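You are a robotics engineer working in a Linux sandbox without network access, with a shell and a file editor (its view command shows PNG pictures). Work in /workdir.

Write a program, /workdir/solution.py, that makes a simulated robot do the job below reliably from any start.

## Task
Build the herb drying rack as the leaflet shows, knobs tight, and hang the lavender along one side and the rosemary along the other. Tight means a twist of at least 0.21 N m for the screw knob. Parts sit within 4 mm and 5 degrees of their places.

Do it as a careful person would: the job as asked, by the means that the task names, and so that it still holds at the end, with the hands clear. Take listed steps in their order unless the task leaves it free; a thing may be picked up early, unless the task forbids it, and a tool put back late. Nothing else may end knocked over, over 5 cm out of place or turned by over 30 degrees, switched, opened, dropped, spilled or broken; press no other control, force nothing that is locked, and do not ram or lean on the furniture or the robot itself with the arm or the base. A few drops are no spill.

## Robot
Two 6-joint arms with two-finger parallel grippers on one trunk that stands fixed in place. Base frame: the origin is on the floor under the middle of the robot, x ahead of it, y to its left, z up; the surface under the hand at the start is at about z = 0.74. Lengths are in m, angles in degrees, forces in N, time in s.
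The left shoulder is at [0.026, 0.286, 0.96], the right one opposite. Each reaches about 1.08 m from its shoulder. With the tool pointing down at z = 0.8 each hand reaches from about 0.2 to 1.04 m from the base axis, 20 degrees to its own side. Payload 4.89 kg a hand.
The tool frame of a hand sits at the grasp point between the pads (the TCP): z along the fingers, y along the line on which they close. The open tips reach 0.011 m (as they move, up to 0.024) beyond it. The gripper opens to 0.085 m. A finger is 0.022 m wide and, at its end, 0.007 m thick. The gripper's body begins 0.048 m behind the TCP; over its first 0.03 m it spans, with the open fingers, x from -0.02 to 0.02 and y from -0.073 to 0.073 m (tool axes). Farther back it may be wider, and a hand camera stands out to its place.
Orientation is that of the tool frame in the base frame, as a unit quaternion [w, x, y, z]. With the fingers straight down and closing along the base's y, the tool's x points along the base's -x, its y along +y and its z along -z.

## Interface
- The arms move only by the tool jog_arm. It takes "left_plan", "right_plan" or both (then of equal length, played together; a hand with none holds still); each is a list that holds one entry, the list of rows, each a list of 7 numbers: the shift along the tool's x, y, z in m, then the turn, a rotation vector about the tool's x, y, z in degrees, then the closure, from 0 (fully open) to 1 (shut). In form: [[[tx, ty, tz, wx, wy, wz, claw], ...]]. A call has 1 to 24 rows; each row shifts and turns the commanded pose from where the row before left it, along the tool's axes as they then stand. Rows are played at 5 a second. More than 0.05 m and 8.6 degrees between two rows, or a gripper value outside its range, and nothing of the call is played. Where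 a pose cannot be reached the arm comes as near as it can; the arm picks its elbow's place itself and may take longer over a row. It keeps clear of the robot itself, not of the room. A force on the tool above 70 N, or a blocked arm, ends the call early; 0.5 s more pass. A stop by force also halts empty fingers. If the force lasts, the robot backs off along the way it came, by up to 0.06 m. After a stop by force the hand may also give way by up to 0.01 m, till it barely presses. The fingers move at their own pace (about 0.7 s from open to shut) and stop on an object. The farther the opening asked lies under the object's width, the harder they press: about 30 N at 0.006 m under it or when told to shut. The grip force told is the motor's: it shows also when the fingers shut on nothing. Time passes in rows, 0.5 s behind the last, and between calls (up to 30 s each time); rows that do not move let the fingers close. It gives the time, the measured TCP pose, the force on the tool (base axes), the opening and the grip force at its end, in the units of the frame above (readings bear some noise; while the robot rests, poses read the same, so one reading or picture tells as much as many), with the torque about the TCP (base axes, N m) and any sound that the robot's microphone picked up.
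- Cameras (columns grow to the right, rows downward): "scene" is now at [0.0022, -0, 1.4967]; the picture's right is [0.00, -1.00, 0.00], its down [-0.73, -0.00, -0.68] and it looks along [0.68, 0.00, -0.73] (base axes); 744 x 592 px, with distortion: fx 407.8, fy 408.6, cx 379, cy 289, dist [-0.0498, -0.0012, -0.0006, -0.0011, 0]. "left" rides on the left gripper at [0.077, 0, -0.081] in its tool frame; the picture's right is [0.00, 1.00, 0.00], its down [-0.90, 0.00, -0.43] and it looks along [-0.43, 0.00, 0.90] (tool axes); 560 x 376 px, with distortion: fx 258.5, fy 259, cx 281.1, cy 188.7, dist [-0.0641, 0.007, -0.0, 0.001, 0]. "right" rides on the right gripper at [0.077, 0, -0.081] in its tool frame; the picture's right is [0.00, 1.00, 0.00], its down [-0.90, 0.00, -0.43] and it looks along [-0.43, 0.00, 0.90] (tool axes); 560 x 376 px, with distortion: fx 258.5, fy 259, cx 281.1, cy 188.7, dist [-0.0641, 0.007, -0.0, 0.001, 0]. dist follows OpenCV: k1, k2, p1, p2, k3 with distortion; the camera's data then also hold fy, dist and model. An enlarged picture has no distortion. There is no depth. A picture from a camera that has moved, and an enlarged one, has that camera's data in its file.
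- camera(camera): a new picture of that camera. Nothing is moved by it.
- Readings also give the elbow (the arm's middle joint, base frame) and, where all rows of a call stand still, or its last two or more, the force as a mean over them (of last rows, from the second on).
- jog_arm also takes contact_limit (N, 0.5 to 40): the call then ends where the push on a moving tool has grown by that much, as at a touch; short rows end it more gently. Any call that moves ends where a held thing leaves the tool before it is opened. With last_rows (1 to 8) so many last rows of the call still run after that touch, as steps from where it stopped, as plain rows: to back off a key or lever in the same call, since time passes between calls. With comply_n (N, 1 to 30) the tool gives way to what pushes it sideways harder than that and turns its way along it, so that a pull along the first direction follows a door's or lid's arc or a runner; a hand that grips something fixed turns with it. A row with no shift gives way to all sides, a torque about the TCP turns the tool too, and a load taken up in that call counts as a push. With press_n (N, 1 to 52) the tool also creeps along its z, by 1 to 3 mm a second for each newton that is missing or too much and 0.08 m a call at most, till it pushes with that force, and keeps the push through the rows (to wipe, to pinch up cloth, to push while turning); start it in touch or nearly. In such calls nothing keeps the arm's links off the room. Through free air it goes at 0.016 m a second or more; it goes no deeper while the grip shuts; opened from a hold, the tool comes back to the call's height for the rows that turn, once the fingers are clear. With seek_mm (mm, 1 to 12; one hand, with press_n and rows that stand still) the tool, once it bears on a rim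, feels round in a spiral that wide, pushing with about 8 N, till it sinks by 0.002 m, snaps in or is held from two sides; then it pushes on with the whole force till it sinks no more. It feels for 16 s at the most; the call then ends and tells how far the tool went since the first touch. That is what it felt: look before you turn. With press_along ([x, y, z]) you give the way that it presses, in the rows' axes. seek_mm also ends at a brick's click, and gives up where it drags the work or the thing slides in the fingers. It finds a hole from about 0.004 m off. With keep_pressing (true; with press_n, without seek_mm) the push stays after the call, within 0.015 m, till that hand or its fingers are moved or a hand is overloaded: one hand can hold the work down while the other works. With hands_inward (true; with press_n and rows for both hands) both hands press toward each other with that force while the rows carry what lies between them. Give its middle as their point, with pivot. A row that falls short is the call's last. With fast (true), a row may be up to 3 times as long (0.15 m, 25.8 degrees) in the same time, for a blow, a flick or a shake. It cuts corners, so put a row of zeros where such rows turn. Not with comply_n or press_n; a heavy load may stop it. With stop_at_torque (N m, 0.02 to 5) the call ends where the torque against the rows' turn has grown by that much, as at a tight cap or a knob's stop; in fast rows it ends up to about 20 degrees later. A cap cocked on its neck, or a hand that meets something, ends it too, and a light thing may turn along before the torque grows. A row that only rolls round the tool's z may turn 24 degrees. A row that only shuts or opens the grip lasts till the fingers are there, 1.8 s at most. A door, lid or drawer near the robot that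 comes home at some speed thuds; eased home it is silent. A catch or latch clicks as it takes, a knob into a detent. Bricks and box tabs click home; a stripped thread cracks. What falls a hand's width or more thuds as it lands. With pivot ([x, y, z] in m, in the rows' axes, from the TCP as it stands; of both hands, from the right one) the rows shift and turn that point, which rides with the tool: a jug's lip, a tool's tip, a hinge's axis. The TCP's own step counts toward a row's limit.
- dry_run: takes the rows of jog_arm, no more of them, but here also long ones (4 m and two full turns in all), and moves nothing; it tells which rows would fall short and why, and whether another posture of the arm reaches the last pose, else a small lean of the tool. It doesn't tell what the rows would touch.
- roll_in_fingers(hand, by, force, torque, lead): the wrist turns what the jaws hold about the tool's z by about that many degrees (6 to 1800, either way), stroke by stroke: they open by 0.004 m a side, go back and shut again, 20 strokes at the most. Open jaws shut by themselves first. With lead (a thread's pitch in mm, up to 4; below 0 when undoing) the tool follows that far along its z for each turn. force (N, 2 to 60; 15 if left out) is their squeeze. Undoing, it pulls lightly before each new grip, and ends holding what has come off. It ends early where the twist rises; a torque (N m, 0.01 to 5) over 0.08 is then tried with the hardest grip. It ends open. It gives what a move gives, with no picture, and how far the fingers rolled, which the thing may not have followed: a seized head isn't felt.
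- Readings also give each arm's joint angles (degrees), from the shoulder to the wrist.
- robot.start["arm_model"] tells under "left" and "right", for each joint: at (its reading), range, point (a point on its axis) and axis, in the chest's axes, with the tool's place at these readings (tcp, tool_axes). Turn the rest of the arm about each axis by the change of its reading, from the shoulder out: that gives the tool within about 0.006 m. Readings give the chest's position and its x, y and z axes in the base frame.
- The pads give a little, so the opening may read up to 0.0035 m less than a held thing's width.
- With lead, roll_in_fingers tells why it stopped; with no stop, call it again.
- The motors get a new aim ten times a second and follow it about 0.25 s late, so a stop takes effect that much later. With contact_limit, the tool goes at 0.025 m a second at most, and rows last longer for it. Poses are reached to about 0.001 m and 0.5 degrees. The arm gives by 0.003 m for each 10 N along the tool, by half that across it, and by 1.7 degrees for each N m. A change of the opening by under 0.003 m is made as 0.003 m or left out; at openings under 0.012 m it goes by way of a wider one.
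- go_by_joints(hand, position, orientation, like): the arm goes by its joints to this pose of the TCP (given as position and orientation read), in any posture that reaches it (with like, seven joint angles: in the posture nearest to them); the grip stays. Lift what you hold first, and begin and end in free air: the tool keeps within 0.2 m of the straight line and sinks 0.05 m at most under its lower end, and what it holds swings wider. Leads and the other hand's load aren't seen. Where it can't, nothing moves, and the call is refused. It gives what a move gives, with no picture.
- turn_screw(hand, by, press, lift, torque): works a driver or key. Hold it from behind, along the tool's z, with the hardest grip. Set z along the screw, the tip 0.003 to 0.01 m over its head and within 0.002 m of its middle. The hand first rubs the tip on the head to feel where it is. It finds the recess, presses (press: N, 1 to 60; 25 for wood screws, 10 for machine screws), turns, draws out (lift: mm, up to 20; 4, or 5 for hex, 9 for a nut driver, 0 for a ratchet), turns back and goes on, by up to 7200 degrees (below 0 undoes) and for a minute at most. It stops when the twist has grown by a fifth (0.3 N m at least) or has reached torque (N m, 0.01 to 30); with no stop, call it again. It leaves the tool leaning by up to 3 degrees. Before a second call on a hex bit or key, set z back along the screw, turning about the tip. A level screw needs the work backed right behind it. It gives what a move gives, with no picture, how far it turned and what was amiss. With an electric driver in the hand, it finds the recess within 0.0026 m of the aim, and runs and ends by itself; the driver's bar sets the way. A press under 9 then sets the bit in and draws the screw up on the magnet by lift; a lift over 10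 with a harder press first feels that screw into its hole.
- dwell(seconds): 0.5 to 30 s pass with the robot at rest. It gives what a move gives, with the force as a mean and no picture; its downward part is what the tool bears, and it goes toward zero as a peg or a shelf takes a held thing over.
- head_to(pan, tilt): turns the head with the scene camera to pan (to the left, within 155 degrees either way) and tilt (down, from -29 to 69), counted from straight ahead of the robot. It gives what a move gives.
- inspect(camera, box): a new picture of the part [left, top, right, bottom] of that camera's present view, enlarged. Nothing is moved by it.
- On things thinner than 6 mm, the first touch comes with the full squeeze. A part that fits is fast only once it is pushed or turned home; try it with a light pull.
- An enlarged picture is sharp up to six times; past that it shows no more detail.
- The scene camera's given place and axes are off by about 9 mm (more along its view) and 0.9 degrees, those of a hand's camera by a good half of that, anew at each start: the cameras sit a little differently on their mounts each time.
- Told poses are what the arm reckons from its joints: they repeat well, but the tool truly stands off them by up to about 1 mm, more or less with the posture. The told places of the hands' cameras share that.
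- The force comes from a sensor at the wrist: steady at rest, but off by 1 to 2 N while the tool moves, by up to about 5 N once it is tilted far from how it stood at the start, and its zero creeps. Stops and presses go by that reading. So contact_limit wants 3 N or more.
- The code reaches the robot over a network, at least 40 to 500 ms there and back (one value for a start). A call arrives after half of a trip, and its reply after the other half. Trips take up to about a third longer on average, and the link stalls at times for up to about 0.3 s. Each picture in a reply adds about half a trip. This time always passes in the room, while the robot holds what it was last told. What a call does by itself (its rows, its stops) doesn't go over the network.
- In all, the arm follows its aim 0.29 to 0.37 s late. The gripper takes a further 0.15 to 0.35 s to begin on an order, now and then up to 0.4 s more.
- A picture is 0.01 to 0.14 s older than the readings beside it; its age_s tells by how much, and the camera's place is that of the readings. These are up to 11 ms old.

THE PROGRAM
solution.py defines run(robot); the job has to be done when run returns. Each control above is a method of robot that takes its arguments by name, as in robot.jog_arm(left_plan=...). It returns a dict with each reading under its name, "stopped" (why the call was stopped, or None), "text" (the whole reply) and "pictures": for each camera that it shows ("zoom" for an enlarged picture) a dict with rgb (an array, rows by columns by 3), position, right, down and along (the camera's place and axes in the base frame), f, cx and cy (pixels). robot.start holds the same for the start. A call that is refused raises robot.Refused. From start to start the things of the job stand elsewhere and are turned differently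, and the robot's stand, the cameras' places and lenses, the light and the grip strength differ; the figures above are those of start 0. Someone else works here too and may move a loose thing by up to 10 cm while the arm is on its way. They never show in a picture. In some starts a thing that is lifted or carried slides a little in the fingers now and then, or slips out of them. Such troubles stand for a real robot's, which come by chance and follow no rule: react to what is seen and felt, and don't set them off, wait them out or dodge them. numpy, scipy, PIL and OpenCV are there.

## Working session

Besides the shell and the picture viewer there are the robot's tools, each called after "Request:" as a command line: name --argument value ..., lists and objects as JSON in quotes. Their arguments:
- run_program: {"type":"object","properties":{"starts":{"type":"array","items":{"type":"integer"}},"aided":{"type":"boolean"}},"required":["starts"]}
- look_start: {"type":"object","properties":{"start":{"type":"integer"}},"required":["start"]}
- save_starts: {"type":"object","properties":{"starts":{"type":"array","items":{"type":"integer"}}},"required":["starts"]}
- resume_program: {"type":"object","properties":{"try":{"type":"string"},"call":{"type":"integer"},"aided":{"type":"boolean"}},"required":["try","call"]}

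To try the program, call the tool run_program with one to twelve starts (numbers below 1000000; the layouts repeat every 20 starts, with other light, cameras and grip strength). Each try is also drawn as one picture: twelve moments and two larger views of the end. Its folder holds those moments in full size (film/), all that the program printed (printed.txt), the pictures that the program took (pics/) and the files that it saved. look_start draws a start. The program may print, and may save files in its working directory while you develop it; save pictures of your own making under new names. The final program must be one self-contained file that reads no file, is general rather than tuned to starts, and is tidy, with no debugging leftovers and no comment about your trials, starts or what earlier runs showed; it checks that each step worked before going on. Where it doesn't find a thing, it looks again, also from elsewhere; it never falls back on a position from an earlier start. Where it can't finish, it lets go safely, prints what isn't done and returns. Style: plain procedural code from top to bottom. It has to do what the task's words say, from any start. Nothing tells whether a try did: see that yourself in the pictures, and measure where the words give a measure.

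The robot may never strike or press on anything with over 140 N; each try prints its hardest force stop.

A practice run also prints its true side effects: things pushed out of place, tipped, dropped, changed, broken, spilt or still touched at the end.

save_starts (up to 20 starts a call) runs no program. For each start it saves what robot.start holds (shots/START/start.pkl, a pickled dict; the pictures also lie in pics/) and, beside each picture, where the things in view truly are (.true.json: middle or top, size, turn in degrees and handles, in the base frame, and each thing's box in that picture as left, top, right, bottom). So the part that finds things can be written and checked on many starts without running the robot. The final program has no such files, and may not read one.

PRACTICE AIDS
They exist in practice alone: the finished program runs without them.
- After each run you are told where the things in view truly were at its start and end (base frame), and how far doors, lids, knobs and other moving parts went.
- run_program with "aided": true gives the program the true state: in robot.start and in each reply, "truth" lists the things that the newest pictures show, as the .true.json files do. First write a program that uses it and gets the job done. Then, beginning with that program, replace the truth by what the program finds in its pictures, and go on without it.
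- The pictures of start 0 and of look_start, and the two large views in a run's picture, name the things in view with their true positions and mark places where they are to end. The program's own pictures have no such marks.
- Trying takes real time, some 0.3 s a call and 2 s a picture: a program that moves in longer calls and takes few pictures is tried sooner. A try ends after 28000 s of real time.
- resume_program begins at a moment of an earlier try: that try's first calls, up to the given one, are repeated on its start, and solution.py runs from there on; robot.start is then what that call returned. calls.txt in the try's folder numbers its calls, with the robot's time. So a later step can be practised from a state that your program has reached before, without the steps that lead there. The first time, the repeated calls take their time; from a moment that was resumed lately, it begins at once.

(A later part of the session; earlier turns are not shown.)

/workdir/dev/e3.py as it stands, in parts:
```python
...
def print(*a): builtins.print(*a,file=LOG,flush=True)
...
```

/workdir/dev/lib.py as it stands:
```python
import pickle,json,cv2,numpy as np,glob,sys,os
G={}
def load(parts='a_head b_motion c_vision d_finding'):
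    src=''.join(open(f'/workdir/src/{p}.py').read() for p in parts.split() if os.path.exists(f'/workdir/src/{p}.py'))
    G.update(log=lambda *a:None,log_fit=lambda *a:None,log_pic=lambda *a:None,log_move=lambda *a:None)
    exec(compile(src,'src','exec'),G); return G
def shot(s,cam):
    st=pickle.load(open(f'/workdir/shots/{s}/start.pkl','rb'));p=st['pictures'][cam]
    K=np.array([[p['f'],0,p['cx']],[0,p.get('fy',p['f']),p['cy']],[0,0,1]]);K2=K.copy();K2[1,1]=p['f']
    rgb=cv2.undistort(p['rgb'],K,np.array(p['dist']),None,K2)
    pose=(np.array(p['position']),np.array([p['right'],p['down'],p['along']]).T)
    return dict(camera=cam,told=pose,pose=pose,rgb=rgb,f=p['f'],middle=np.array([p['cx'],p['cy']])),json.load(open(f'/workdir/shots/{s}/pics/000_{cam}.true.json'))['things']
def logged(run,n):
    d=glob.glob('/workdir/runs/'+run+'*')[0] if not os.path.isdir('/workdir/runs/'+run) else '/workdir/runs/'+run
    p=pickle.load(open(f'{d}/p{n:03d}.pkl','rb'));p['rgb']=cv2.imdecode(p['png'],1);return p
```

```bash
cd /workdir && f=runs/010_start38/log.txt; awk '1;/== lavender \(1, 0.0825\) 0/{exit}' $f | grep -vE "^  t=|^pic|^spot" | cut -c1-150; awk '/== lavender \(1, 0.0825\) 0/,/== lavender \(1, 0.0825\) 3/' $f | cut -c1-200
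```

```text
pads right (np.float64(1.0), array([-0.00227289, -0.00016884, -0.00267252,  0.36282821,  0.08275159, -0.25164316]))
pads left (np.float64(1.0), array([-0.00025013,  0.00021018, -0.00056557, -0.12104912, -0.13080178, -0.19965383]))
FIT base_outline sup=0.95 at=[836.4 140.1 769.5] yaw=-77.26 d=[-7.7  0.8 -0.5] [ 0.   0.4 -1.3]
cal [-0.27 -0.47 -0.4  -0.5  -0.12 -0.21] 0.9611872146118722 [0.83710165 0.13853553 0.7695537 ] -77.26014352860916
shift [-0.09  0.    0.  ] 0.9127075830353011 [0.01914859 0.05049707 0.13402302] [0.02012679 0.01889417 0.04402833]
FIT base_outline sup=1.00 at=[747.4 139.  770.1] yaw=-77.21 d=[-10.9   0.3   0.6] [ 0.   0.3 -1.2]
STATE ready t=59.9
== dish 1 0 59.9
FIT dish_outline sup=1.00 at=[655.5 408.2 761.8] yaw=-89.96 d=[-0.7  0.5  0.2] [ 0. -0.  0.]
FIT dish_outline sup=0.88 at=[759.3  85.7 818.4] yaw=-77.01 d=[-0. -0. -0.] [-0.1  1.5 -0.1]
set_down [-0.2  0.3 -0.2]
confirm dish 1 [ 0.5 -0.1 -0.4] [0.3 0.3 0. ] 1.0
== dish -1 0 85.0
FIT dish_outline sup=1.00 at=[745.3 408.  762.1] yaw=-90.03 d=[-3.   0.3  0.6] [-0.  0. -0.]
FIT dish_outline sup=0.88 at=[736.  192.6 817.5] yaw=-77.28 d=[ 0.5 -0.  -0.5] [-0.1  1.3 -0. ]
set_down [ 0.5  1.  -0.4]
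confirm dish -1 [-0.2  0.3 -0.6] [-0.2  0.5 -0.2] 1.0
== post 1 0 108.4
FIT post_outline sup=0.82 at=[893.4 447.  926.4] yaw=0.67 d=[ 3.4 -0.5 -3.1] [0.1 0.  0.7]
FIT held_post_outline sup=0.92 at=[779.1  17.  973.8] yaw=12.96 d=[ 3.6  0.1 -0. ] [-0.   1.1 -0. ]
set_down [ 0.5 -0.1 20.2]
FIT held_post_outline sup=0.97 at=[777.5  16.3 968.5] yaw=12.97 d=[ 1.2 -0.2 -1.4] [0.1 0.3 0. ]
set_down [-1.2  0.7 19.3]
FIT held_post_outline sup=0.92 at=[775.5  16.6 969.3] yaw=12.94 d=[ 0.5 -0.  -0.3] [ 0.   0.1 -0. ]
set_down [ 1.   0.1 -3.3]
confirm post 1 [ 0.4 -0.2 -0.2] [0.  0.2 0. ] 0.79
== post -1 0 145.2
FIT post_outline sup=0.82 at=[894.1 372.2 925.2] yaw=-0.44 d=[ 1.6 -0.3 -4.3] [ 0.1 -0.1 -0.4]
FIT held_post_outline sup=1.00 at=[721.  261.5 974.1] yaw=12.89 d=[ 1.9 -0.1  0.6] [0.3 0.7 0. ]
set_down [ 0.4 -0.9 19.4]
FIT held_post_outline sup=1.00 at=[720.7 261.2 970.4] yaw=12.91 d=[ 0.7 -0.1  1. ] [0.1 0.4 0. ]
set_down [-0.4  0.3 19.9]
FIT held_post_outline sup=1.00 at=[719.1 262.  969.8] yaw=12.94 d=[-0.3 -0.1 -0.1] [ 0.  -0.1  0. ]
set_down [ 0.6  0.1 -2.7]
confirm post -1 [ 0.8 -0.3 -0.2] [0.  0.1 0.3] 0.82
== rail 0 0 179.4
FIT rail_outline sup=0.94 at=[767.8 520.  756. ] yaw=-0.05 d=[-7.2  0.   0.5] [ 0.  -0.  -0.1]
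FIT rail_outline sup=0.93 at=[747.8 136.9 988.1] yaw=-77.24 d=[ 0.6 -0.2 -0. ] [-0.1  0.   0.1]
set_down [ 0.4 -0.7  0.1]
FIT rail_outline sup=0.91 at=[748.9 138.2 944.1] yaw=-77.26 d=[0.7 0.2 0.4] [-0.5  0.1 -0. ]
confirm rail 0 [0.7 0.2 0.4] [-0.5  0.1 -0. ] 0.91
STATE rail t=206.2
== knob -1 0 206.2
FIT knob_outline sup=0.96 at=[805.5 422.  760.5] yaw=0.00 d=[ 0.5 -0.5 -4. ] [ 0.1 -0.1  0. ]
FIT knob_outline sup=0.94 at=[723.2 261.2 996.5] yaw=-0.02 d=[ 2.3 -0.   1.6] [-0.   0.8 -0. ]
set_down [0.1 0.5 8.7]
confirm knob -1 [ 0.8  0.8 -4.1] [ 0. -0. -0.] 0.85
FIT rail_outline sup=0.89 at=[748.3 138.1 944.2] yaw=-77.03 d=[-0.  -0.7  0.1] [-0.  -0.   0.2]
== knob 1 0 414.3
FIT knob_outline sup=0.91 at=[850.4 367.9 759.8] yaw=0.00 d=[ 2.9  0.4 -4.7] [ 0.1 -0.   0. ]
FIT knob_outline sup=1.00 at=[780.2  14.6 998.3] yaw=0.02 d=[2.2 0.1 3.2] [-0.   1.1  0. ]
set_down [1.5 0.2 3.6]
confirm knob 1 [ 1.3  0.9 -3.7] [-0. -0.  0.] 0.8
FIT rail_outline sup=0.83 at=[748.7 138.  944.1] yaw=-77.10 d=[ 0.2  0.4 -0.1] [-0.2 -0.  -0.1]
STATE knobs t=610.5
== lavender (1, -0.0615) 0 610.5
FIT bunch_outline sup=0.97 at=[ 745.  -207.   752.4] yaw=-177.65 d=[-1.  -0.6 -2.4] [-1.7  1.3 -0. ]
FIT bunch_outline sup=0.66 at=[ 734.5 -170.6 1020.4] yaw=-0.00 d=[ 2.9  4.1 -1.1] [1.6 0.  0. ]
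FIT bunch_outline sup=0.82 at=[787.3 209.4 966.9] yaw=12.97 d=[-2.7 -0.6  0.1] [-0.5 -3.6 -0. ]
FIT bunch_outline sup=0.71 at=[749.8 201.3 967.1] yaw=12.97 d=[-1.   0.2  1. ] [-0.2 -1.1 -0. ]
set_down [ 0.  -0.5 -0.3]
confirm lavender (1, -0.0615) [-0.2 -0.2 -0.5] [ 1.7  0.2 -0. ] 0.68
== lavender (1, -0.0135) 0 658.4
FIT bunch_outline sup=0.99 at=[ 748.1 -262.6  752.1] yaw=-177.39 d=[-1.2 -0.1 -1.8] [-1.4  1.7 -0. ]
FIT bunch_outline sup=0.62 at=[ 731.  -172.1 1026.4] yaw=0.00 d=[-1.5 -1.7  1.1] [ 4.1 -0.1 -0. ]
FIT bunch_outline sup=0.66 at=[799.7 163.1 966.1] yaw=12.60 d=[-0.1 -1.2 -0.4] [-0.5 -3.5 -0. ]
FIT bunch_outline sup=0.88 at=[760.  155.5 966.5] yaw=12.93 d=[-0.9  0.2  0.2] [-0.4 -3.8 -0.1]
set_down [0.5 0.4 1.7]
confirm lavender (1, -0.0135) [ 0.4  1.6 -0.5] [-2.8 -2.6 -0. ] 0.69
== lavender (1, 0.0345) 0 704.4
FIT bunch_outline sup=0.96 at=[ 741.8 -150.9  752.6] yaw=-177.65 d=[-0.8 -1.6 -3.1] [2.3 1.  0. ]
FIT bunch_outline sup=0.65 at=[ 730.6 -167.1 1031.3] yaw=-0.00 d=[-1.5 -1.6  7.9] [2.9 0.1 0. ]
FIT bunch_outline sup=0.64 at=[809.6 116.  966.4] yaw=12.96 d=[-1.1 -1.3  0.1] [-0.4  2.2  0. ]
TROUBLE the lavender does not go into its slot
== lavender (1, 0.0345) 1 745.2
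FIT bunch_outline sup=0.78 at=[812.6 117.9 965.4] yaw=12.91 d=[ 1.9  0.3 -0.3] [ -0.1 -11.3  -0.1]
TROUBLE the left hand fell short of its goal
== lavender (1, 0.0345) 2 747.5
FIT bunch_outline sup=0.72 at=[772.3 107.5 971.3] yaw=12.91 d=[-2.  -0.7  1. ] [-0.3 -0.8 -0. ]
set_down [-0.2 -1.1  1.1]
confirm lavender (1, 0.0345) [-0.9 -0.   0.2] [-2.   0.4  0. ] 0.47
TROUBLE the lavender does not sit in its place
== lavender (1, 0.0345) 3 754.5
FIT bunch_outline sup=0.85 at=[738.9 -95.1 752.4] yaw=-177.79 d=[-0.9  0.  -1.1] [-1.8  1.1 -0. ]
FIT bunch_outline sup=0.62 at=[ 730.9 -172.1 1025.8] yaw=0.00 d=[-0.9 -1.7  1.3] [ 3.4 -0.1 -0. ]
FIT bunch_outline sup=0.70 at=[811.3 116.2 966.1] yaw=12.80 d=[ 0.3 -0.9 -0.4] [-0.3 -4.  -0. ]
FIT bunch_outline sup=0.75 at=[772.1 108.6 965.3] yaw=12.80 d=[ 0.4  0.1 -0.7] [-0.3  0.4  0. ]
set_down [ 0.2 -0.   0.6]
confirm lavender (1, 0.0345) [-1.1  0.3  1.1] [ 2.3 -0.2 -0. ] 0.63
== lavender (1, 0.0825) 0 802.5
== lavender (1, 0.0825) 0 802.5
  t=807 l p=[ 399.4  498.6 1150.2] z=[-0.3  0.2] yaw=0.3 F=[-1.1, 0.0, -0.1] w=49.9 g=0  
  t=807 r p=[ 399.4 -500.4 1148.7] z=[ 0.1 -0. ] yaw=-0.0 F=[0.2, 0.1, 0.9] w=31.5 g=0  
pic 56 scene f=462
spot lavender []
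  t=816 r p=[ 782.1 -150.2 1098. ] z=[-0. -0.] yaw=0.1 F=[0.0, -0.6, 1.2] w=31.5 g=0  
pic 57 right f=231
spot lavender [[0.149, 0.948, 0.062, 144.0], [0.101, 0.97, -0.648, 260.0]]
  t=825 r p=[ 967.3 -660.   867.7] z=[10.4 -2.6] yaw=79.9 F=[0.0, -0.1, 1.0] w=31.5 g=0  
pic 58 right f=231
spot lavender []
FIT bunch_outline sup=0.25 at=[ 973.1 -649.2  754.7] yaw=-99.89 d=[ 1.3  3.4 -1.2] [ 0.1 -0.9 -0. ]
  t=832 r p=[ 782.3   50.7 1098.3] z=[8.5 5.2] yaw=0.3 F=[-0.4, -1.0, 0.7] w=31.5 g=0  
pic 59 right f=231
spot lavender [[0.124, 0.948, 0.062, 140.0], [0.118, 0.893, 0.377, 152.0]]
  t=839 r p=[ 782.   249.3 1098.6] z=[25.2 23.4] yaw=6.3 F=[-1.4, -1.7, 0.6] w=31.5 g=0  
pic 60 right f=231
spot lavender [[0.237, 0.95, 0.065, 140.0]]
FAILED no loose lavender can be found within reach
  t=849 l p=[ 399.6  498.9 1150.1] z=[-0.4  0.2] yaw=0.3 F=[-1.6, 0.1, 0.1] w=49.9 g=0  
  t=849 r p=[ 399.  -499.6 1148.5] z=[-0.1  0.3] yaw=-0.1 F=[0.0, -0.1, 1.1] w=31.5 g=0  
```

```bash
cd /workdir && f=runs/010_start21/log.txt; awk '/== knob -1 0/,/== knob 1 0/' $f | cut -c1-250; python3 dev/ov.py /workdir/runs/010_start21 3 21 22 23 24 25 27 28 32 11
```

```text
== knob -1 0 139.6
  t=143 l p=[723.  430.7 824.6] z=[-0.   0.1] yaw=0.0 F=[0.2, -0.4, 0.6] w=68.3 g=0  
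pic 22 left f=231
spot knob [[0.987, 0.695, 0.357, 0.0], [0.981, 0.685, 0.43, 0.0], [0.172, 0.752, 0.495, 0.0], [0.124, 0.732, 0.362, 0.0], [0.115, 0.757, 0.362, 0.0]]
FIT knob_outline sup=0.93 at=[685.4 430.6 758.1] yaw=-0.00 d=[ 0.4  0.6 -5.4] [-0.1 -0.  -0. ]
  t=145 l p=[685.2 430.6 791.6] z=[0.1 0. ] yaw=0.1 F=[0.1, -0.7, 0.5] w=36.5 g=0  
  t=147 l p=[684.8 430.4 766.5] z=[-0.  0.] yaw=0.1 F=[0.0, 0.0, 1.0] w=36.5 g=0 {'contact_limit': 4.0} ['stopped in row 6 (left hand): the force on the tool changed by as much as was asked; the commanded pose now li']
  t=149 l p=[684.8 430.5 767.4] z=[-0.  0.] yaw=0.1 F=[-0.3, 0.1, 2.2] w=27.5 g=34  
  t=153 l p=[ 501.    41.3 1003.1] z=[-0.  0.] yaw=0.1 F=[-0.3, -0.6, 0.3] w=27.5 g=34  
pic 23 left f=587
FIT knob_outline sup=0.93 at=[504.   41.8 995.9] yaw=-0.03 d=[2.3 0.1 2.3] [ 0.1  0.1 -0. ]
  t=155 l p=[498.7  42.4 986.4] z=[-0.   0.2] yaw=0.0 F=[0.7, -0.5, 0.1] w=27.5 g=34  
  t=156 l p=[499.2  42.  979.6] z=[-0.   0.2] yaw=0.0 F=[-0.4, -0.4, 0.8] w=27.5 g=34 {'contact_limit': 3.0} ['stopped in row 4 (left hand): the force on the tool changed by as much as was asked; the commanded pose now li']
set_down [ 1.2 -0.6  8.6]
  t=223 l p=[499.3  42.1 978.4] z=[0.3 0.3] yaw=-179.5 F=[0.0, -0.1, 0.3] w=41.6 g=0 roll ['fingers rolled: 1080.0', 'strokes: 7']
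  t=286 l p=[500.6  41.8 976.5] z=[0.2 0.9] yaw=-178.6 F=[0.2, 0.2, 0.3] w=41.6 g=0 roll ['fingers rolled: 900.0', 'strokes: 6']
  t=334 l p=[500.7  41.3 976. ] z=[0.9 0.9] yaw=-32.2 F=[0.3, 0.8, 0.4] w=41.6 g=0 roll ['fingers rolled: 381.0', 'strokes: 5', 'stopped: the twist at the wrist rose to the torque asked for']
  t=338 l p=[ 500.3   41.5 1006.2] z=[0.9 1. ] yaw=-0.2 F=[-0.2, 0.7, 0.3] w=44.8 g=0  
pic 24 left f=731
confirm knob -1 [ 0.6 -0.7 -2. ] [-0.1 -0.  -0. ] 0.78
  t=342 l p=[ 618.2   87.4 1043.3] z=[ 0.1 -0.2] yaw=-69.3 F=[-0.8, 0.3, -0.1] w=44.8 g=0  
pic 25 left f=231
FIT rail_outline sup=0.88 at=[617.4  88.8 943.1] yaw=21.96 d=[-0.8  2.2 -0.1] [ 0.4 -0.2  1.5]
== knob 1 0 341.5
```

View /tmp/a.png

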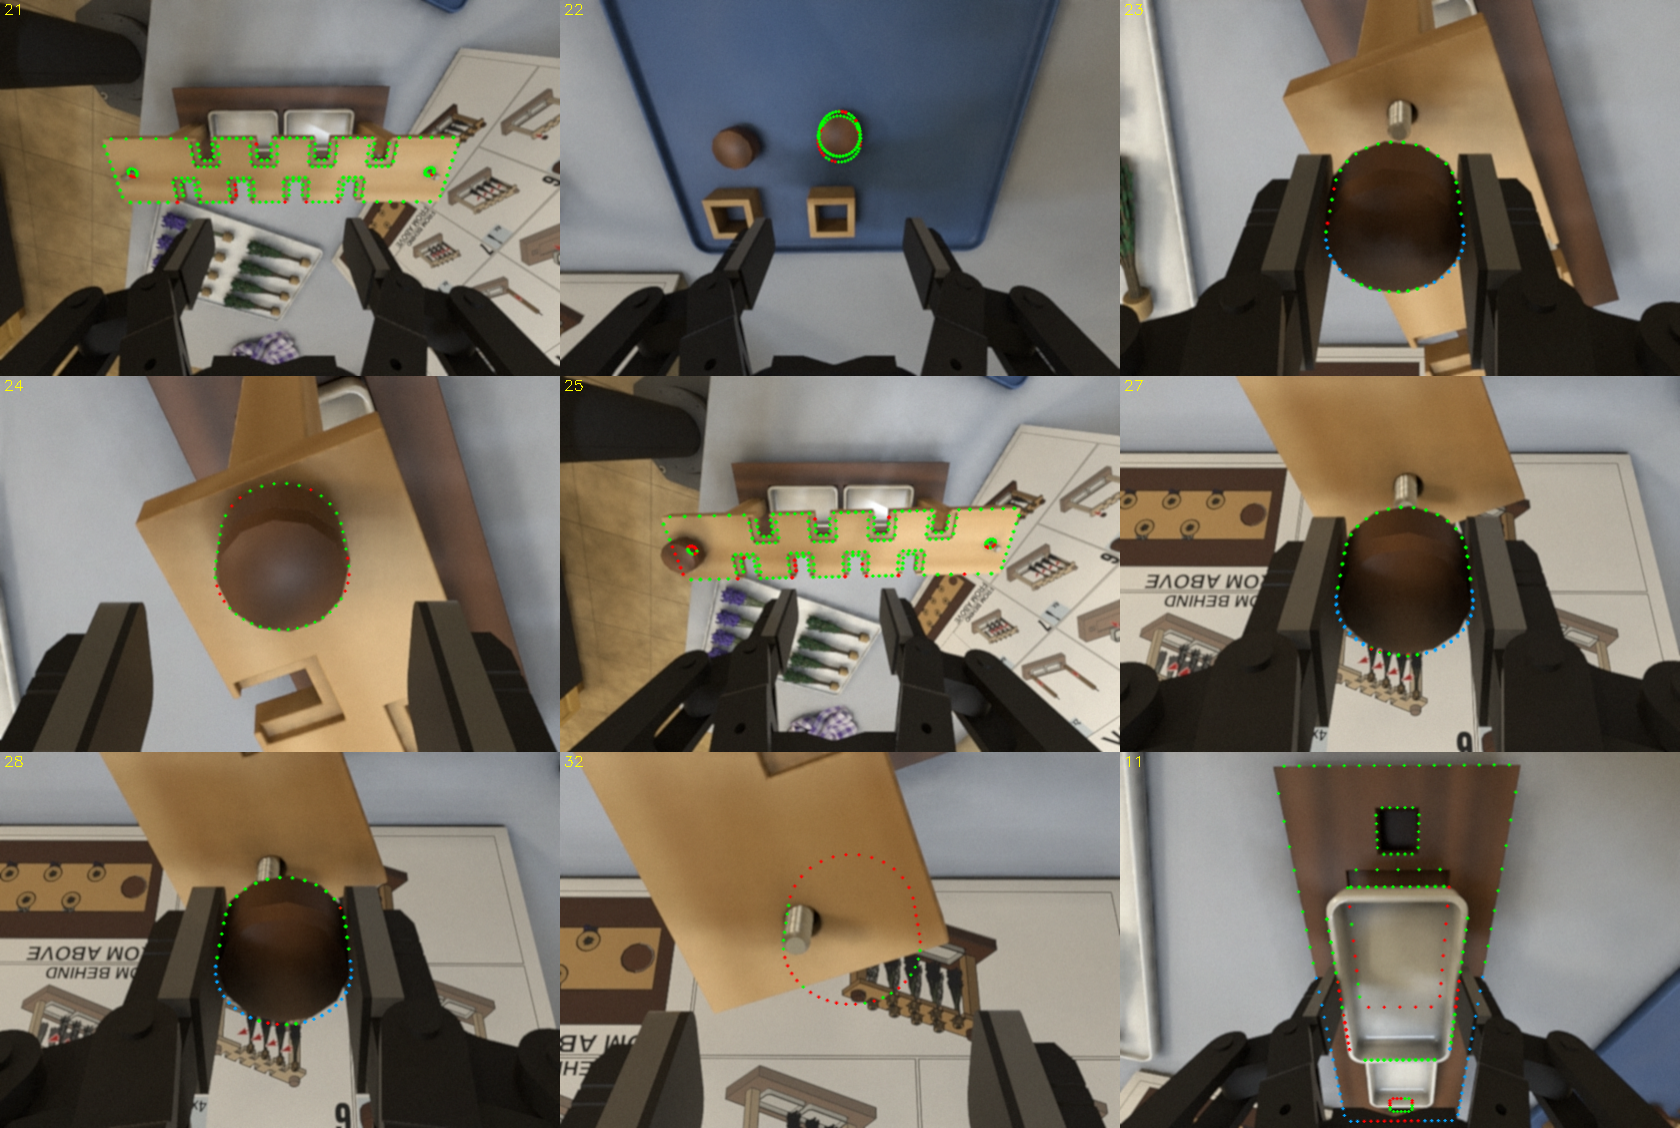

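```bash
cd /workdir && for s in 3 38; do awk '/== knob/{exit} 1' runs/010_start$s/log.txt | grep -B3 "^set_down" | cut -c1-105; done | grep -v "^--" | head -70
cat > /tmp/z.py <<'EOF'
import sys;sys.path.insert(0,'/workdir/dev')
from lib import *
ims=[]
for run,n,box in (('010_start21',32,(190,130,290,230)),('010_start21',23,(240,70,320,150)),('010_start21',27,(245,70,325,150)),('010_start3',48,(200,110,360,270))):
    im=logged(run,n)['rgb'][box[1]:box[3],box[0]:box[2],::-1];ims.append(cv2.resize(im,(400,400),interpolation=cv2.INTER_CUBIC))
cv2.imwrite('/tmp/b.png',np.hstack(ims))
EOF
python3 /tmp/z.py
```

```text
FIT dish_outline sup=0.88 at=[629.1 138.7 819. ] yaw=-88.32 d=[ 0.4 -0.2 -0.2] [0.  0.2 0.1]
  t=61 l p=[630.4 118.9 800.7] z=[-0.  -0.2] yaw=-88.4 F=[-0.8, 0.5, -0.5] w=58.1 g=43  
  t=62 l p=[630.4 118.9 790.6] z=[-0.1 -0.1] yaw=-88.4 F=[-0.1, 0.0, 1.0] w=58.1 g=42 {'contact_limit': 3
set_down [ 0.8 -0.2 -0.1]
FIT dish_outline sup=0.89 at=[625.7 248.9 816.8] yaw=-88.74 d=[ 0.5 -0.2 -0.3] [-0.1  1.6 -0.1]
  t=126 l p=[626.4 230.8 800. ] z=[ 0.1 -1.1] yaw=-88.1 F=[-0.2, 0.4, -0.4] w=58.1 g=42  
  t=128 l p=[626.7 231.1 795.7] z=[ 0.1 -1.1] yaw=-88.1 F=[0.0, 0.5, -0.4] w=58.1 g=42 {'contact_limit': 
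set_down [0.2 1.4 4.9]
FIT held_post_outline sup=1.00 at=[633.9  67.8 971.7] yaw=1.84 d=[ 2.  -0.1 -1.1] [ 0.2  0.6 -0. ]
  t=145 l p=[629.6  68.  950.2] z=[ 0.5 -0.3] yaw=1.8 F=[0.7, 0.3, -0.2] w=22.1 g=43  
  t=147 l p=[629.6  68.3 919.1] z=[ 0.5 -0.2] yaw=1.8 F=[0.4, 0.5, 1.2] w=22.1 g=43 {'contact_limit': 3.0
set_down [ 0.6  0.2 -1.9]
FIT held_post_outline sup=0.97 at=[624.6 320.1 975.6] yaw=1.51 d=[0.3 0.1 3. ] [ 0.2  0.4 -0. ]
  t=163 l p=[624.9 319.6 946.2] z=[0.3 0.3] yaw=1.3 F=[0.0, 0.5, -0.2] w=22.1 g=43  
  t=165 l p=[625.5 319.5 919.2] z=[0.3 0.2] yaw=1.3 F=[0.5, -0.2, 0.0] w=22.1 g=43 {'contact_limit': 3.0}
set_down [ 0.2 -0.8  1.6]
FIT rail_outline sup=0.97 at=[627.5 194.7 989.8] yaw=-88.51 d=[ 0.2 -0.2  0.1] [ 0.  0. -0.]
  t=209 l p=[629.  174.9 981.7] z=[0.3 0. ] yaw=-88.8 F=[0.2, 0.0, -1.4] w=58.1 g=42  
  t=210 l p=[629.3 175.2 976.6] z=[0.1 0. ] yaw=-88.8 F=[0.0, 0.4, 0.9] w=58.1 g=42 {'contact_limit': 3.0
set_down [ 0.3  1.4 24.3]
FIT rail_outline sup=0.98 at=[628.1 194.2 988.2] yaw=-88.43 d=[ 0. -0.  0.] [-0.   0.1  0. ]
  t=212 l p=[629.1 174.2 981.3] z=[0.1 0. ] yaw=-88.7 F=[0.1, 0.0, -1.1] w=58.1 g=42  
  t=214 l p=[629.1 174.  953. ] z=[0.1 0. ] yaw=-88.7 F=[0.3, -0.4, 1.0] w=58.1 g=42 {'contact_limit': 3.
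set_down [0.2 0.1 0.6]
FIT dish_outline sup=0.88 at=[759.3  85.7 818.4] yaw=-77.01 d=[-0. -0. -0.] [-0.1  1.5 -0.1]
  t=80 l p=[759.3  85.2 800.3] z=[ 0.  -1.6] yaw=-77.2 F=[-0.1, 0.0, -0.7] w=58.0 g=42  
  t=82 l p=[759.5  85.4 790.8] z=[ 0.  -1.5] yaw=-77.2 F=[0.2, 0.6, 0.4] w=58.0 g=42 {'contact_limit': 3.
set_down [-0.2  0.3 -0.2]
FIT dish_outline sup=0.88 at=[736.  192.6 817.5] yaw=-77.28 d=[ 0.5 -0.  -0.5] [-0.1  1.3 -0. ]
  t=103 l p=[735.7 193.9 800.1] z=[ 0.4 -0.6] yaw=-77.5 F=[-0.4, 0.1, -0.2] w=58.0 g=43  
  t=105 l p=[735.7 194.  791.6] z=[ 0.3 -0.8] yaw=-77.5 F=[-0.3, 0.1, 0.2] w=58.0 g=43 {'contact_limit': 
set_down [ 0.5  1.  -0.4]
FIT held_post_outline sup=0.92 at=[779.1  17.  973.8] yaw=12.96 d=[ 3.6  0.1 -0. ] [-0.   1.1 -0. ]
  t=128 l p=[771.6  14.8 949.9] z=[ 1.1 -0.1] yaw=13.2 F=[-0.2, -0.1, 0.1] w=22.1 g=43  
  t=130 l p=[772.   14.8 940.8] z=[1.1 0.1] yaw=13.2 F=[-0.2, 0.6, -0.7] w=22.1 g=43 {'contact_limit': 3.
set_down [ 0.5 -0.1 20.2]
FIT held_post_outline sup=0.97 at=[777.5  16.3 968.5] yaw=12.97 d=[ 1.2 -0.2 -1.4] [0.1 0.3 0. ]
  t=134 l p=[769.4  15.8 949.9] z=[ 1.5 -0.1] yaw=13.2 F=[-0.1, 0.0, -0.3] w=22.1 g=43  
  t=135 l p=[769.1  15.6 941.3] z=[ 1.5 -0.1] yaw=13.2 F=[0.1, 0.1, 0.5] w=22.1 g=42 {'contact_limit': 3.
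set_down [-1.2  0.7 19.3]
FIT held_post_outline sup=0.92 at=[775.5  16.6 969.3] yaw=12.94 d=[ 0.5 -0.  -0.3] [ 0.   0.1 -0. ]
  t=139 l p=[770.9  14.6 951.1] z=[ 1.5 -0. ] yaw=12.7 F=[-0.3, 0.4, -0.6] w=22.1 g=43  
  t=142 l p=[770.8  15.  918.8] z=[1.7 0.2] yaw=12.7 F=[0.9, 1.0, -1.8] w=22.1 g=43 {'contact_limit': 3.0
set_down [ 1.   0.1 -3.3]
FIT held_post_outline sup=1.00 at=[721.  261.5 974.1] yaw=12.89 d=[ 1.9 -0.1  0.6] [0.3 0.7 0. ]
  t=162 l p=[717.1 260.7 949. ] z=[0.6 0.1] yaw=12.8 F=[-0.4, 0.3, -0.1] w=22.1 g=43  
  t=164 l p=[717.3 260.4 940.2] z=[0.7 0.1] yaw=12.8 F=[-0.3, 0.1, 1.2] w=22.1 g=43 {'contact_limit': 3.0
set_down [ 0.4 -0.9 19.4]
FIT held_post_outline sup=1.00 at=[720.7 261.2 970.4] yaw=12.91 d=[ 0.7 -0.1  1. ] [0.1 0.4 0. ]
  t=168 l p=[715.6 261.4 948.1] z=[ 1.4 -0.1] yaw=12.9 F=[-0.1, 0.2, -0.4] w=22.1 g=43  
  t=170 l p=[716.  261.4 939.7] z=[ 1.4 -0.1] yaw=12.9 F=[0.0, 0.6, -0.9] w=22.1 g=43 {'contact_limit': 3
set_down [-0.4  0.3 19.9]
FIT held_post_outline sup=1.00 at=[719.1 262.  969.8] yaw=12.94 d=[-0.3 -0.1 -0.1] [ 0.  -0.1  0. ]
  t=173 l p=[715.7 261.2 947.7] z=[ 1.4 -0. ] yaw=12.8 F=[-0.3, 0.2, -0.6] w=22.1 g=44  
  t=176 l p=[717.1 261.4 917. ] z=[1.2 0.2] yaw=12.4 F=[0.4, 0.9, 1.1] w=22.1 g=42 {'contact_limit': 3.0}
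set_down [ 0.6  0.1 -2.7]
FIT rail_outline sup=0.93 at=[747.8 136.9 988.1] yaw=-77.24 d=[ 0.6 -0.2 -0. ] [-0.1  0.   0.1]
  t=198 l p=[748.6 139.5 981.7] z=[0.1 0.1] yaw=-77.1 F=[-0.4, 0.0, -0.9] w=58.0 g=42  
  t=200 l p=[748.9 139.3 954. ] z=[0.1 0.1] yaw=-77.1 F=[-0.5, 0.1, 0.7] w=58.0 g=43 {'contact_limit': 3.
set_down [ 0.4 -0.7  0.1]
```

View /tmp/b.png

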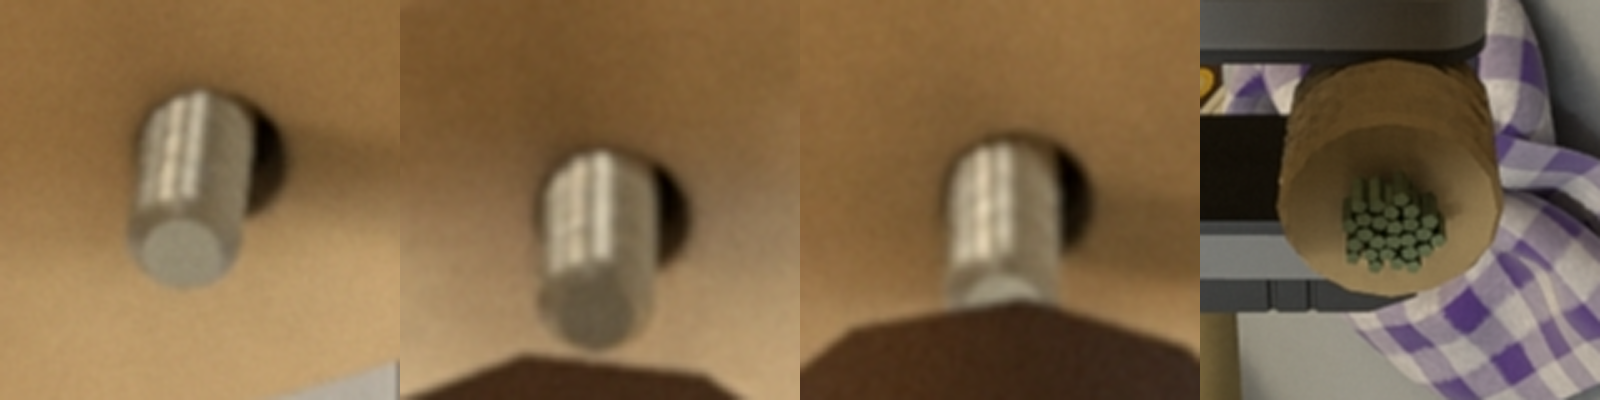

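```bash
cd /workdir && for s in 3 21 38; do echo "--$s"; grep -A1 -E "^pic .* (left|right) f=231" runs/010_start$s/log.txt | grep "^spot" | python3 -c "
import sys,ast
o={}
for l in sys.stdin:
    _,k,r=l.split(' ',2);r=ast.literal_eval(r);o.setdefault(k,[]).append('/'.join('%.2f'%x[0] for x in r[:3]))
for k,v in o.items(): print(k,' '.join(v))"; grep -m8 "^spot" runs/010_start$s/log.txt | cut -c1-200 | tail -6; done
python3 - <<'EOF'
import json
t=json.load(open('/workdir/shots/0/pics/000_scene.true.json'))
print(t.keys());print([ (x.get('name'),x.get('size')) for x in t['things']][:9])
EOF
```

```text
--3
base 0.33
dish 0.97/0.92/0.22 0.95/0.85/0.18 0.06/0.05 0.19/0.15/0.15 0.19/0.18/0.15 0.22/0.22/0.17  0.18/0.17/0.14 0.96/0.24/0.20
post 0.61/0.47 0.61
rail 0.24 0.18 0.30
knob 1.00/0.94/0.17 0.97/0.19/0.14
lavender 0.71/0.60/0.45 0.77/0.73/0.67 0.72/0.66 0.71 0.64
rosemary 0.67/0.64/0.50 0.61/0.61/0.54 0.58/0.35 0.57
spot dish [[0.563, 0.505, 0.455, 90.0], [0.457, 0.595, 0.455, 90.0], [0.26, 0.818, 0.497, 30.0], [0.26, 0.478, -0.025, 0.0], [0.237, 0.445, -0.205, 90.0], [0.234, 0.713, -0.033, 0.0]]
spot post [[0.483, 0.733, 0.412, 0.0], [0.473, 0.735, 0.487, 0.0], [0.116, 0.763, -0.575, 0.0]]
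spot rail [[0.658, 0.62, 0.567, 0.0], [0.104, 0.57, -0.593, 176.0], [0.101, 0.745, 0.51, 96.0]]
spot knob [[0.936, 0.675, 0.42, 0.0], [0.931, 0.69, 0.502, 0.0], [0.524, 0.718, -0.578, 0.0]]
spot lavender [[0.674, 0.593, -0.22, 180.0], [0.633, 0.598, -0.108, 180.0], [0.609, 0.595, -0.165, 176.0], [0.51, 0.6, -0.053, 176.0]]
spot rosemary [[0.571, 0.765, -0.225, 180.0], [0.551, 0.768, -0.17, 180.0], [0.526, 0.77, -0.058, 180.0], [0.508, 0.77, -0.113, 180.0]]
--21
base 0.33
dish 0.94/0.83/0.24 0.95/0.15/0.12
post 0.63/0.46 0.61/0.14
rail 0.14
knob 0.99/0.98/0.17 1.00/0.15/0.14 0.30/0.22/0.20 0.32/0.31/0.23 0.31/0.30/0.25 0.28/0.22/0.19 0.19/0.18/0.15 0.19/0.18/0.12 0.19/0.18/0.12 0.18/0.18/0.15 0.18/0.17/0.14
spot dish [[0.684, 0.508, 0.382, 90.0], [0.549, 0.598, 0.382, 90.0], [0.254, 0.713, -0.133, 174.0], [0.251, 0.48, -0.123, 0.0], [0.241, 0.825, 0.42, 12.0], [0.238, 0.543, -0.123, 174.0]]
spot post [[0.509, 0.733, 0.342, 0.0], [0.491, 0.735, 0.417, 0.0]]
spot rail [[0.731, 0.62, 0.495, 0.0]]
spot knob [[0.921, 0.685, 0.43, 0.0], [0.837, 0.69, 0.36, 0.0]]
spot lavender [[0.647, 0.593, -0.32, 176.0], [0.618, 0.595, -0.265, 176.0], [0.579, 0.6, -0.153, 176.0], [0.573, 0.598, -0.208, 176.0]]
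spot rosemary [[0.623, 0.763, -0.328, 180.0], [0.613, 0.765, -0.273, 180.0], [0.551, 0.768, -0.218, 176.0], [0.471, 0.77, -0.16, 180.0]]
--38
base 0.34 0.27
dish 0.86/0.78/0.19 0.80/0.20/0.14
post 0.60/0.42 0.56
rail 0.18
knob 0.99/0.64/0.16 0.89/0.19/0.16
lavender 0.76/0.76/0.70 0.76/0.71 0.74/0.74 0.77 0.15/0.10  0.12/0.12 0.24
spot dish [[0.629, 0.663, 0.405, 90.0], [0.545, 0.75, 0.405, 90.0], [0.243, 0.6, -0.243, 90.0], [0.238, 0.623, -0.07, 0.0], [0.208, 0.873, -0.228, 96.0], [0.205, 0.973, 0.435, 6.0]]
spot post [[0.249, 0.883, 0.435, 0.0], [0.172, 0.883, 0.362, 0.0]]
spot rail [[0.615, 0.775, 0.515, 0.0]]
spot knob [[0.685, 0.81, 0.42, 0.0], [0.494, 0.83, -0.593, 0.0], [0.421, 0.858, 0.367, 0.0], [0.419, 0.978, 0.112, 0.0], [0.419, 0.83, -0.65, 0.0]]
spot lavender [[0.364, 0.743, -0.195, 184.0], [0.335, 0.745, -0.25, 184.0], [0.322, 0.743, -0.143, 180.0], [0.272, 0.74, -0.088, 180.0]]
spot rosemary [[0.269, 0.91, -0.243, 180.0], [0.183, 0.52, 0.335, 256.0], [0.182, 0.905, -0.135, 180.0], [0.173, 0.908, -0.188, 184.0], [0.167, 0.513, 0.372, 260.0], [0.163, 0.525, 0.187, 108.0]]
dict_keys(['time_s', 'things'])
[('herb rack base', [0.31, 0.12, 0.03]), ('rack post', [0.022, 0.022, 0.209]), ('bud dish', [0.1, 0.058, 0.018]), ('rack post', [0.022, 0.022, 0.209]), ('bud dish', [0.1, 0.058, 0.018]), ('slotted rail', [0.284, 0.058, 0.012]), ('lavender bunch', [0.032, 0.032, 0.145]), ('lavender bunch', [0.032, 0.032, 0.145]), ('lavender bunch', [0.032, 0.032, 0.145])]
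```

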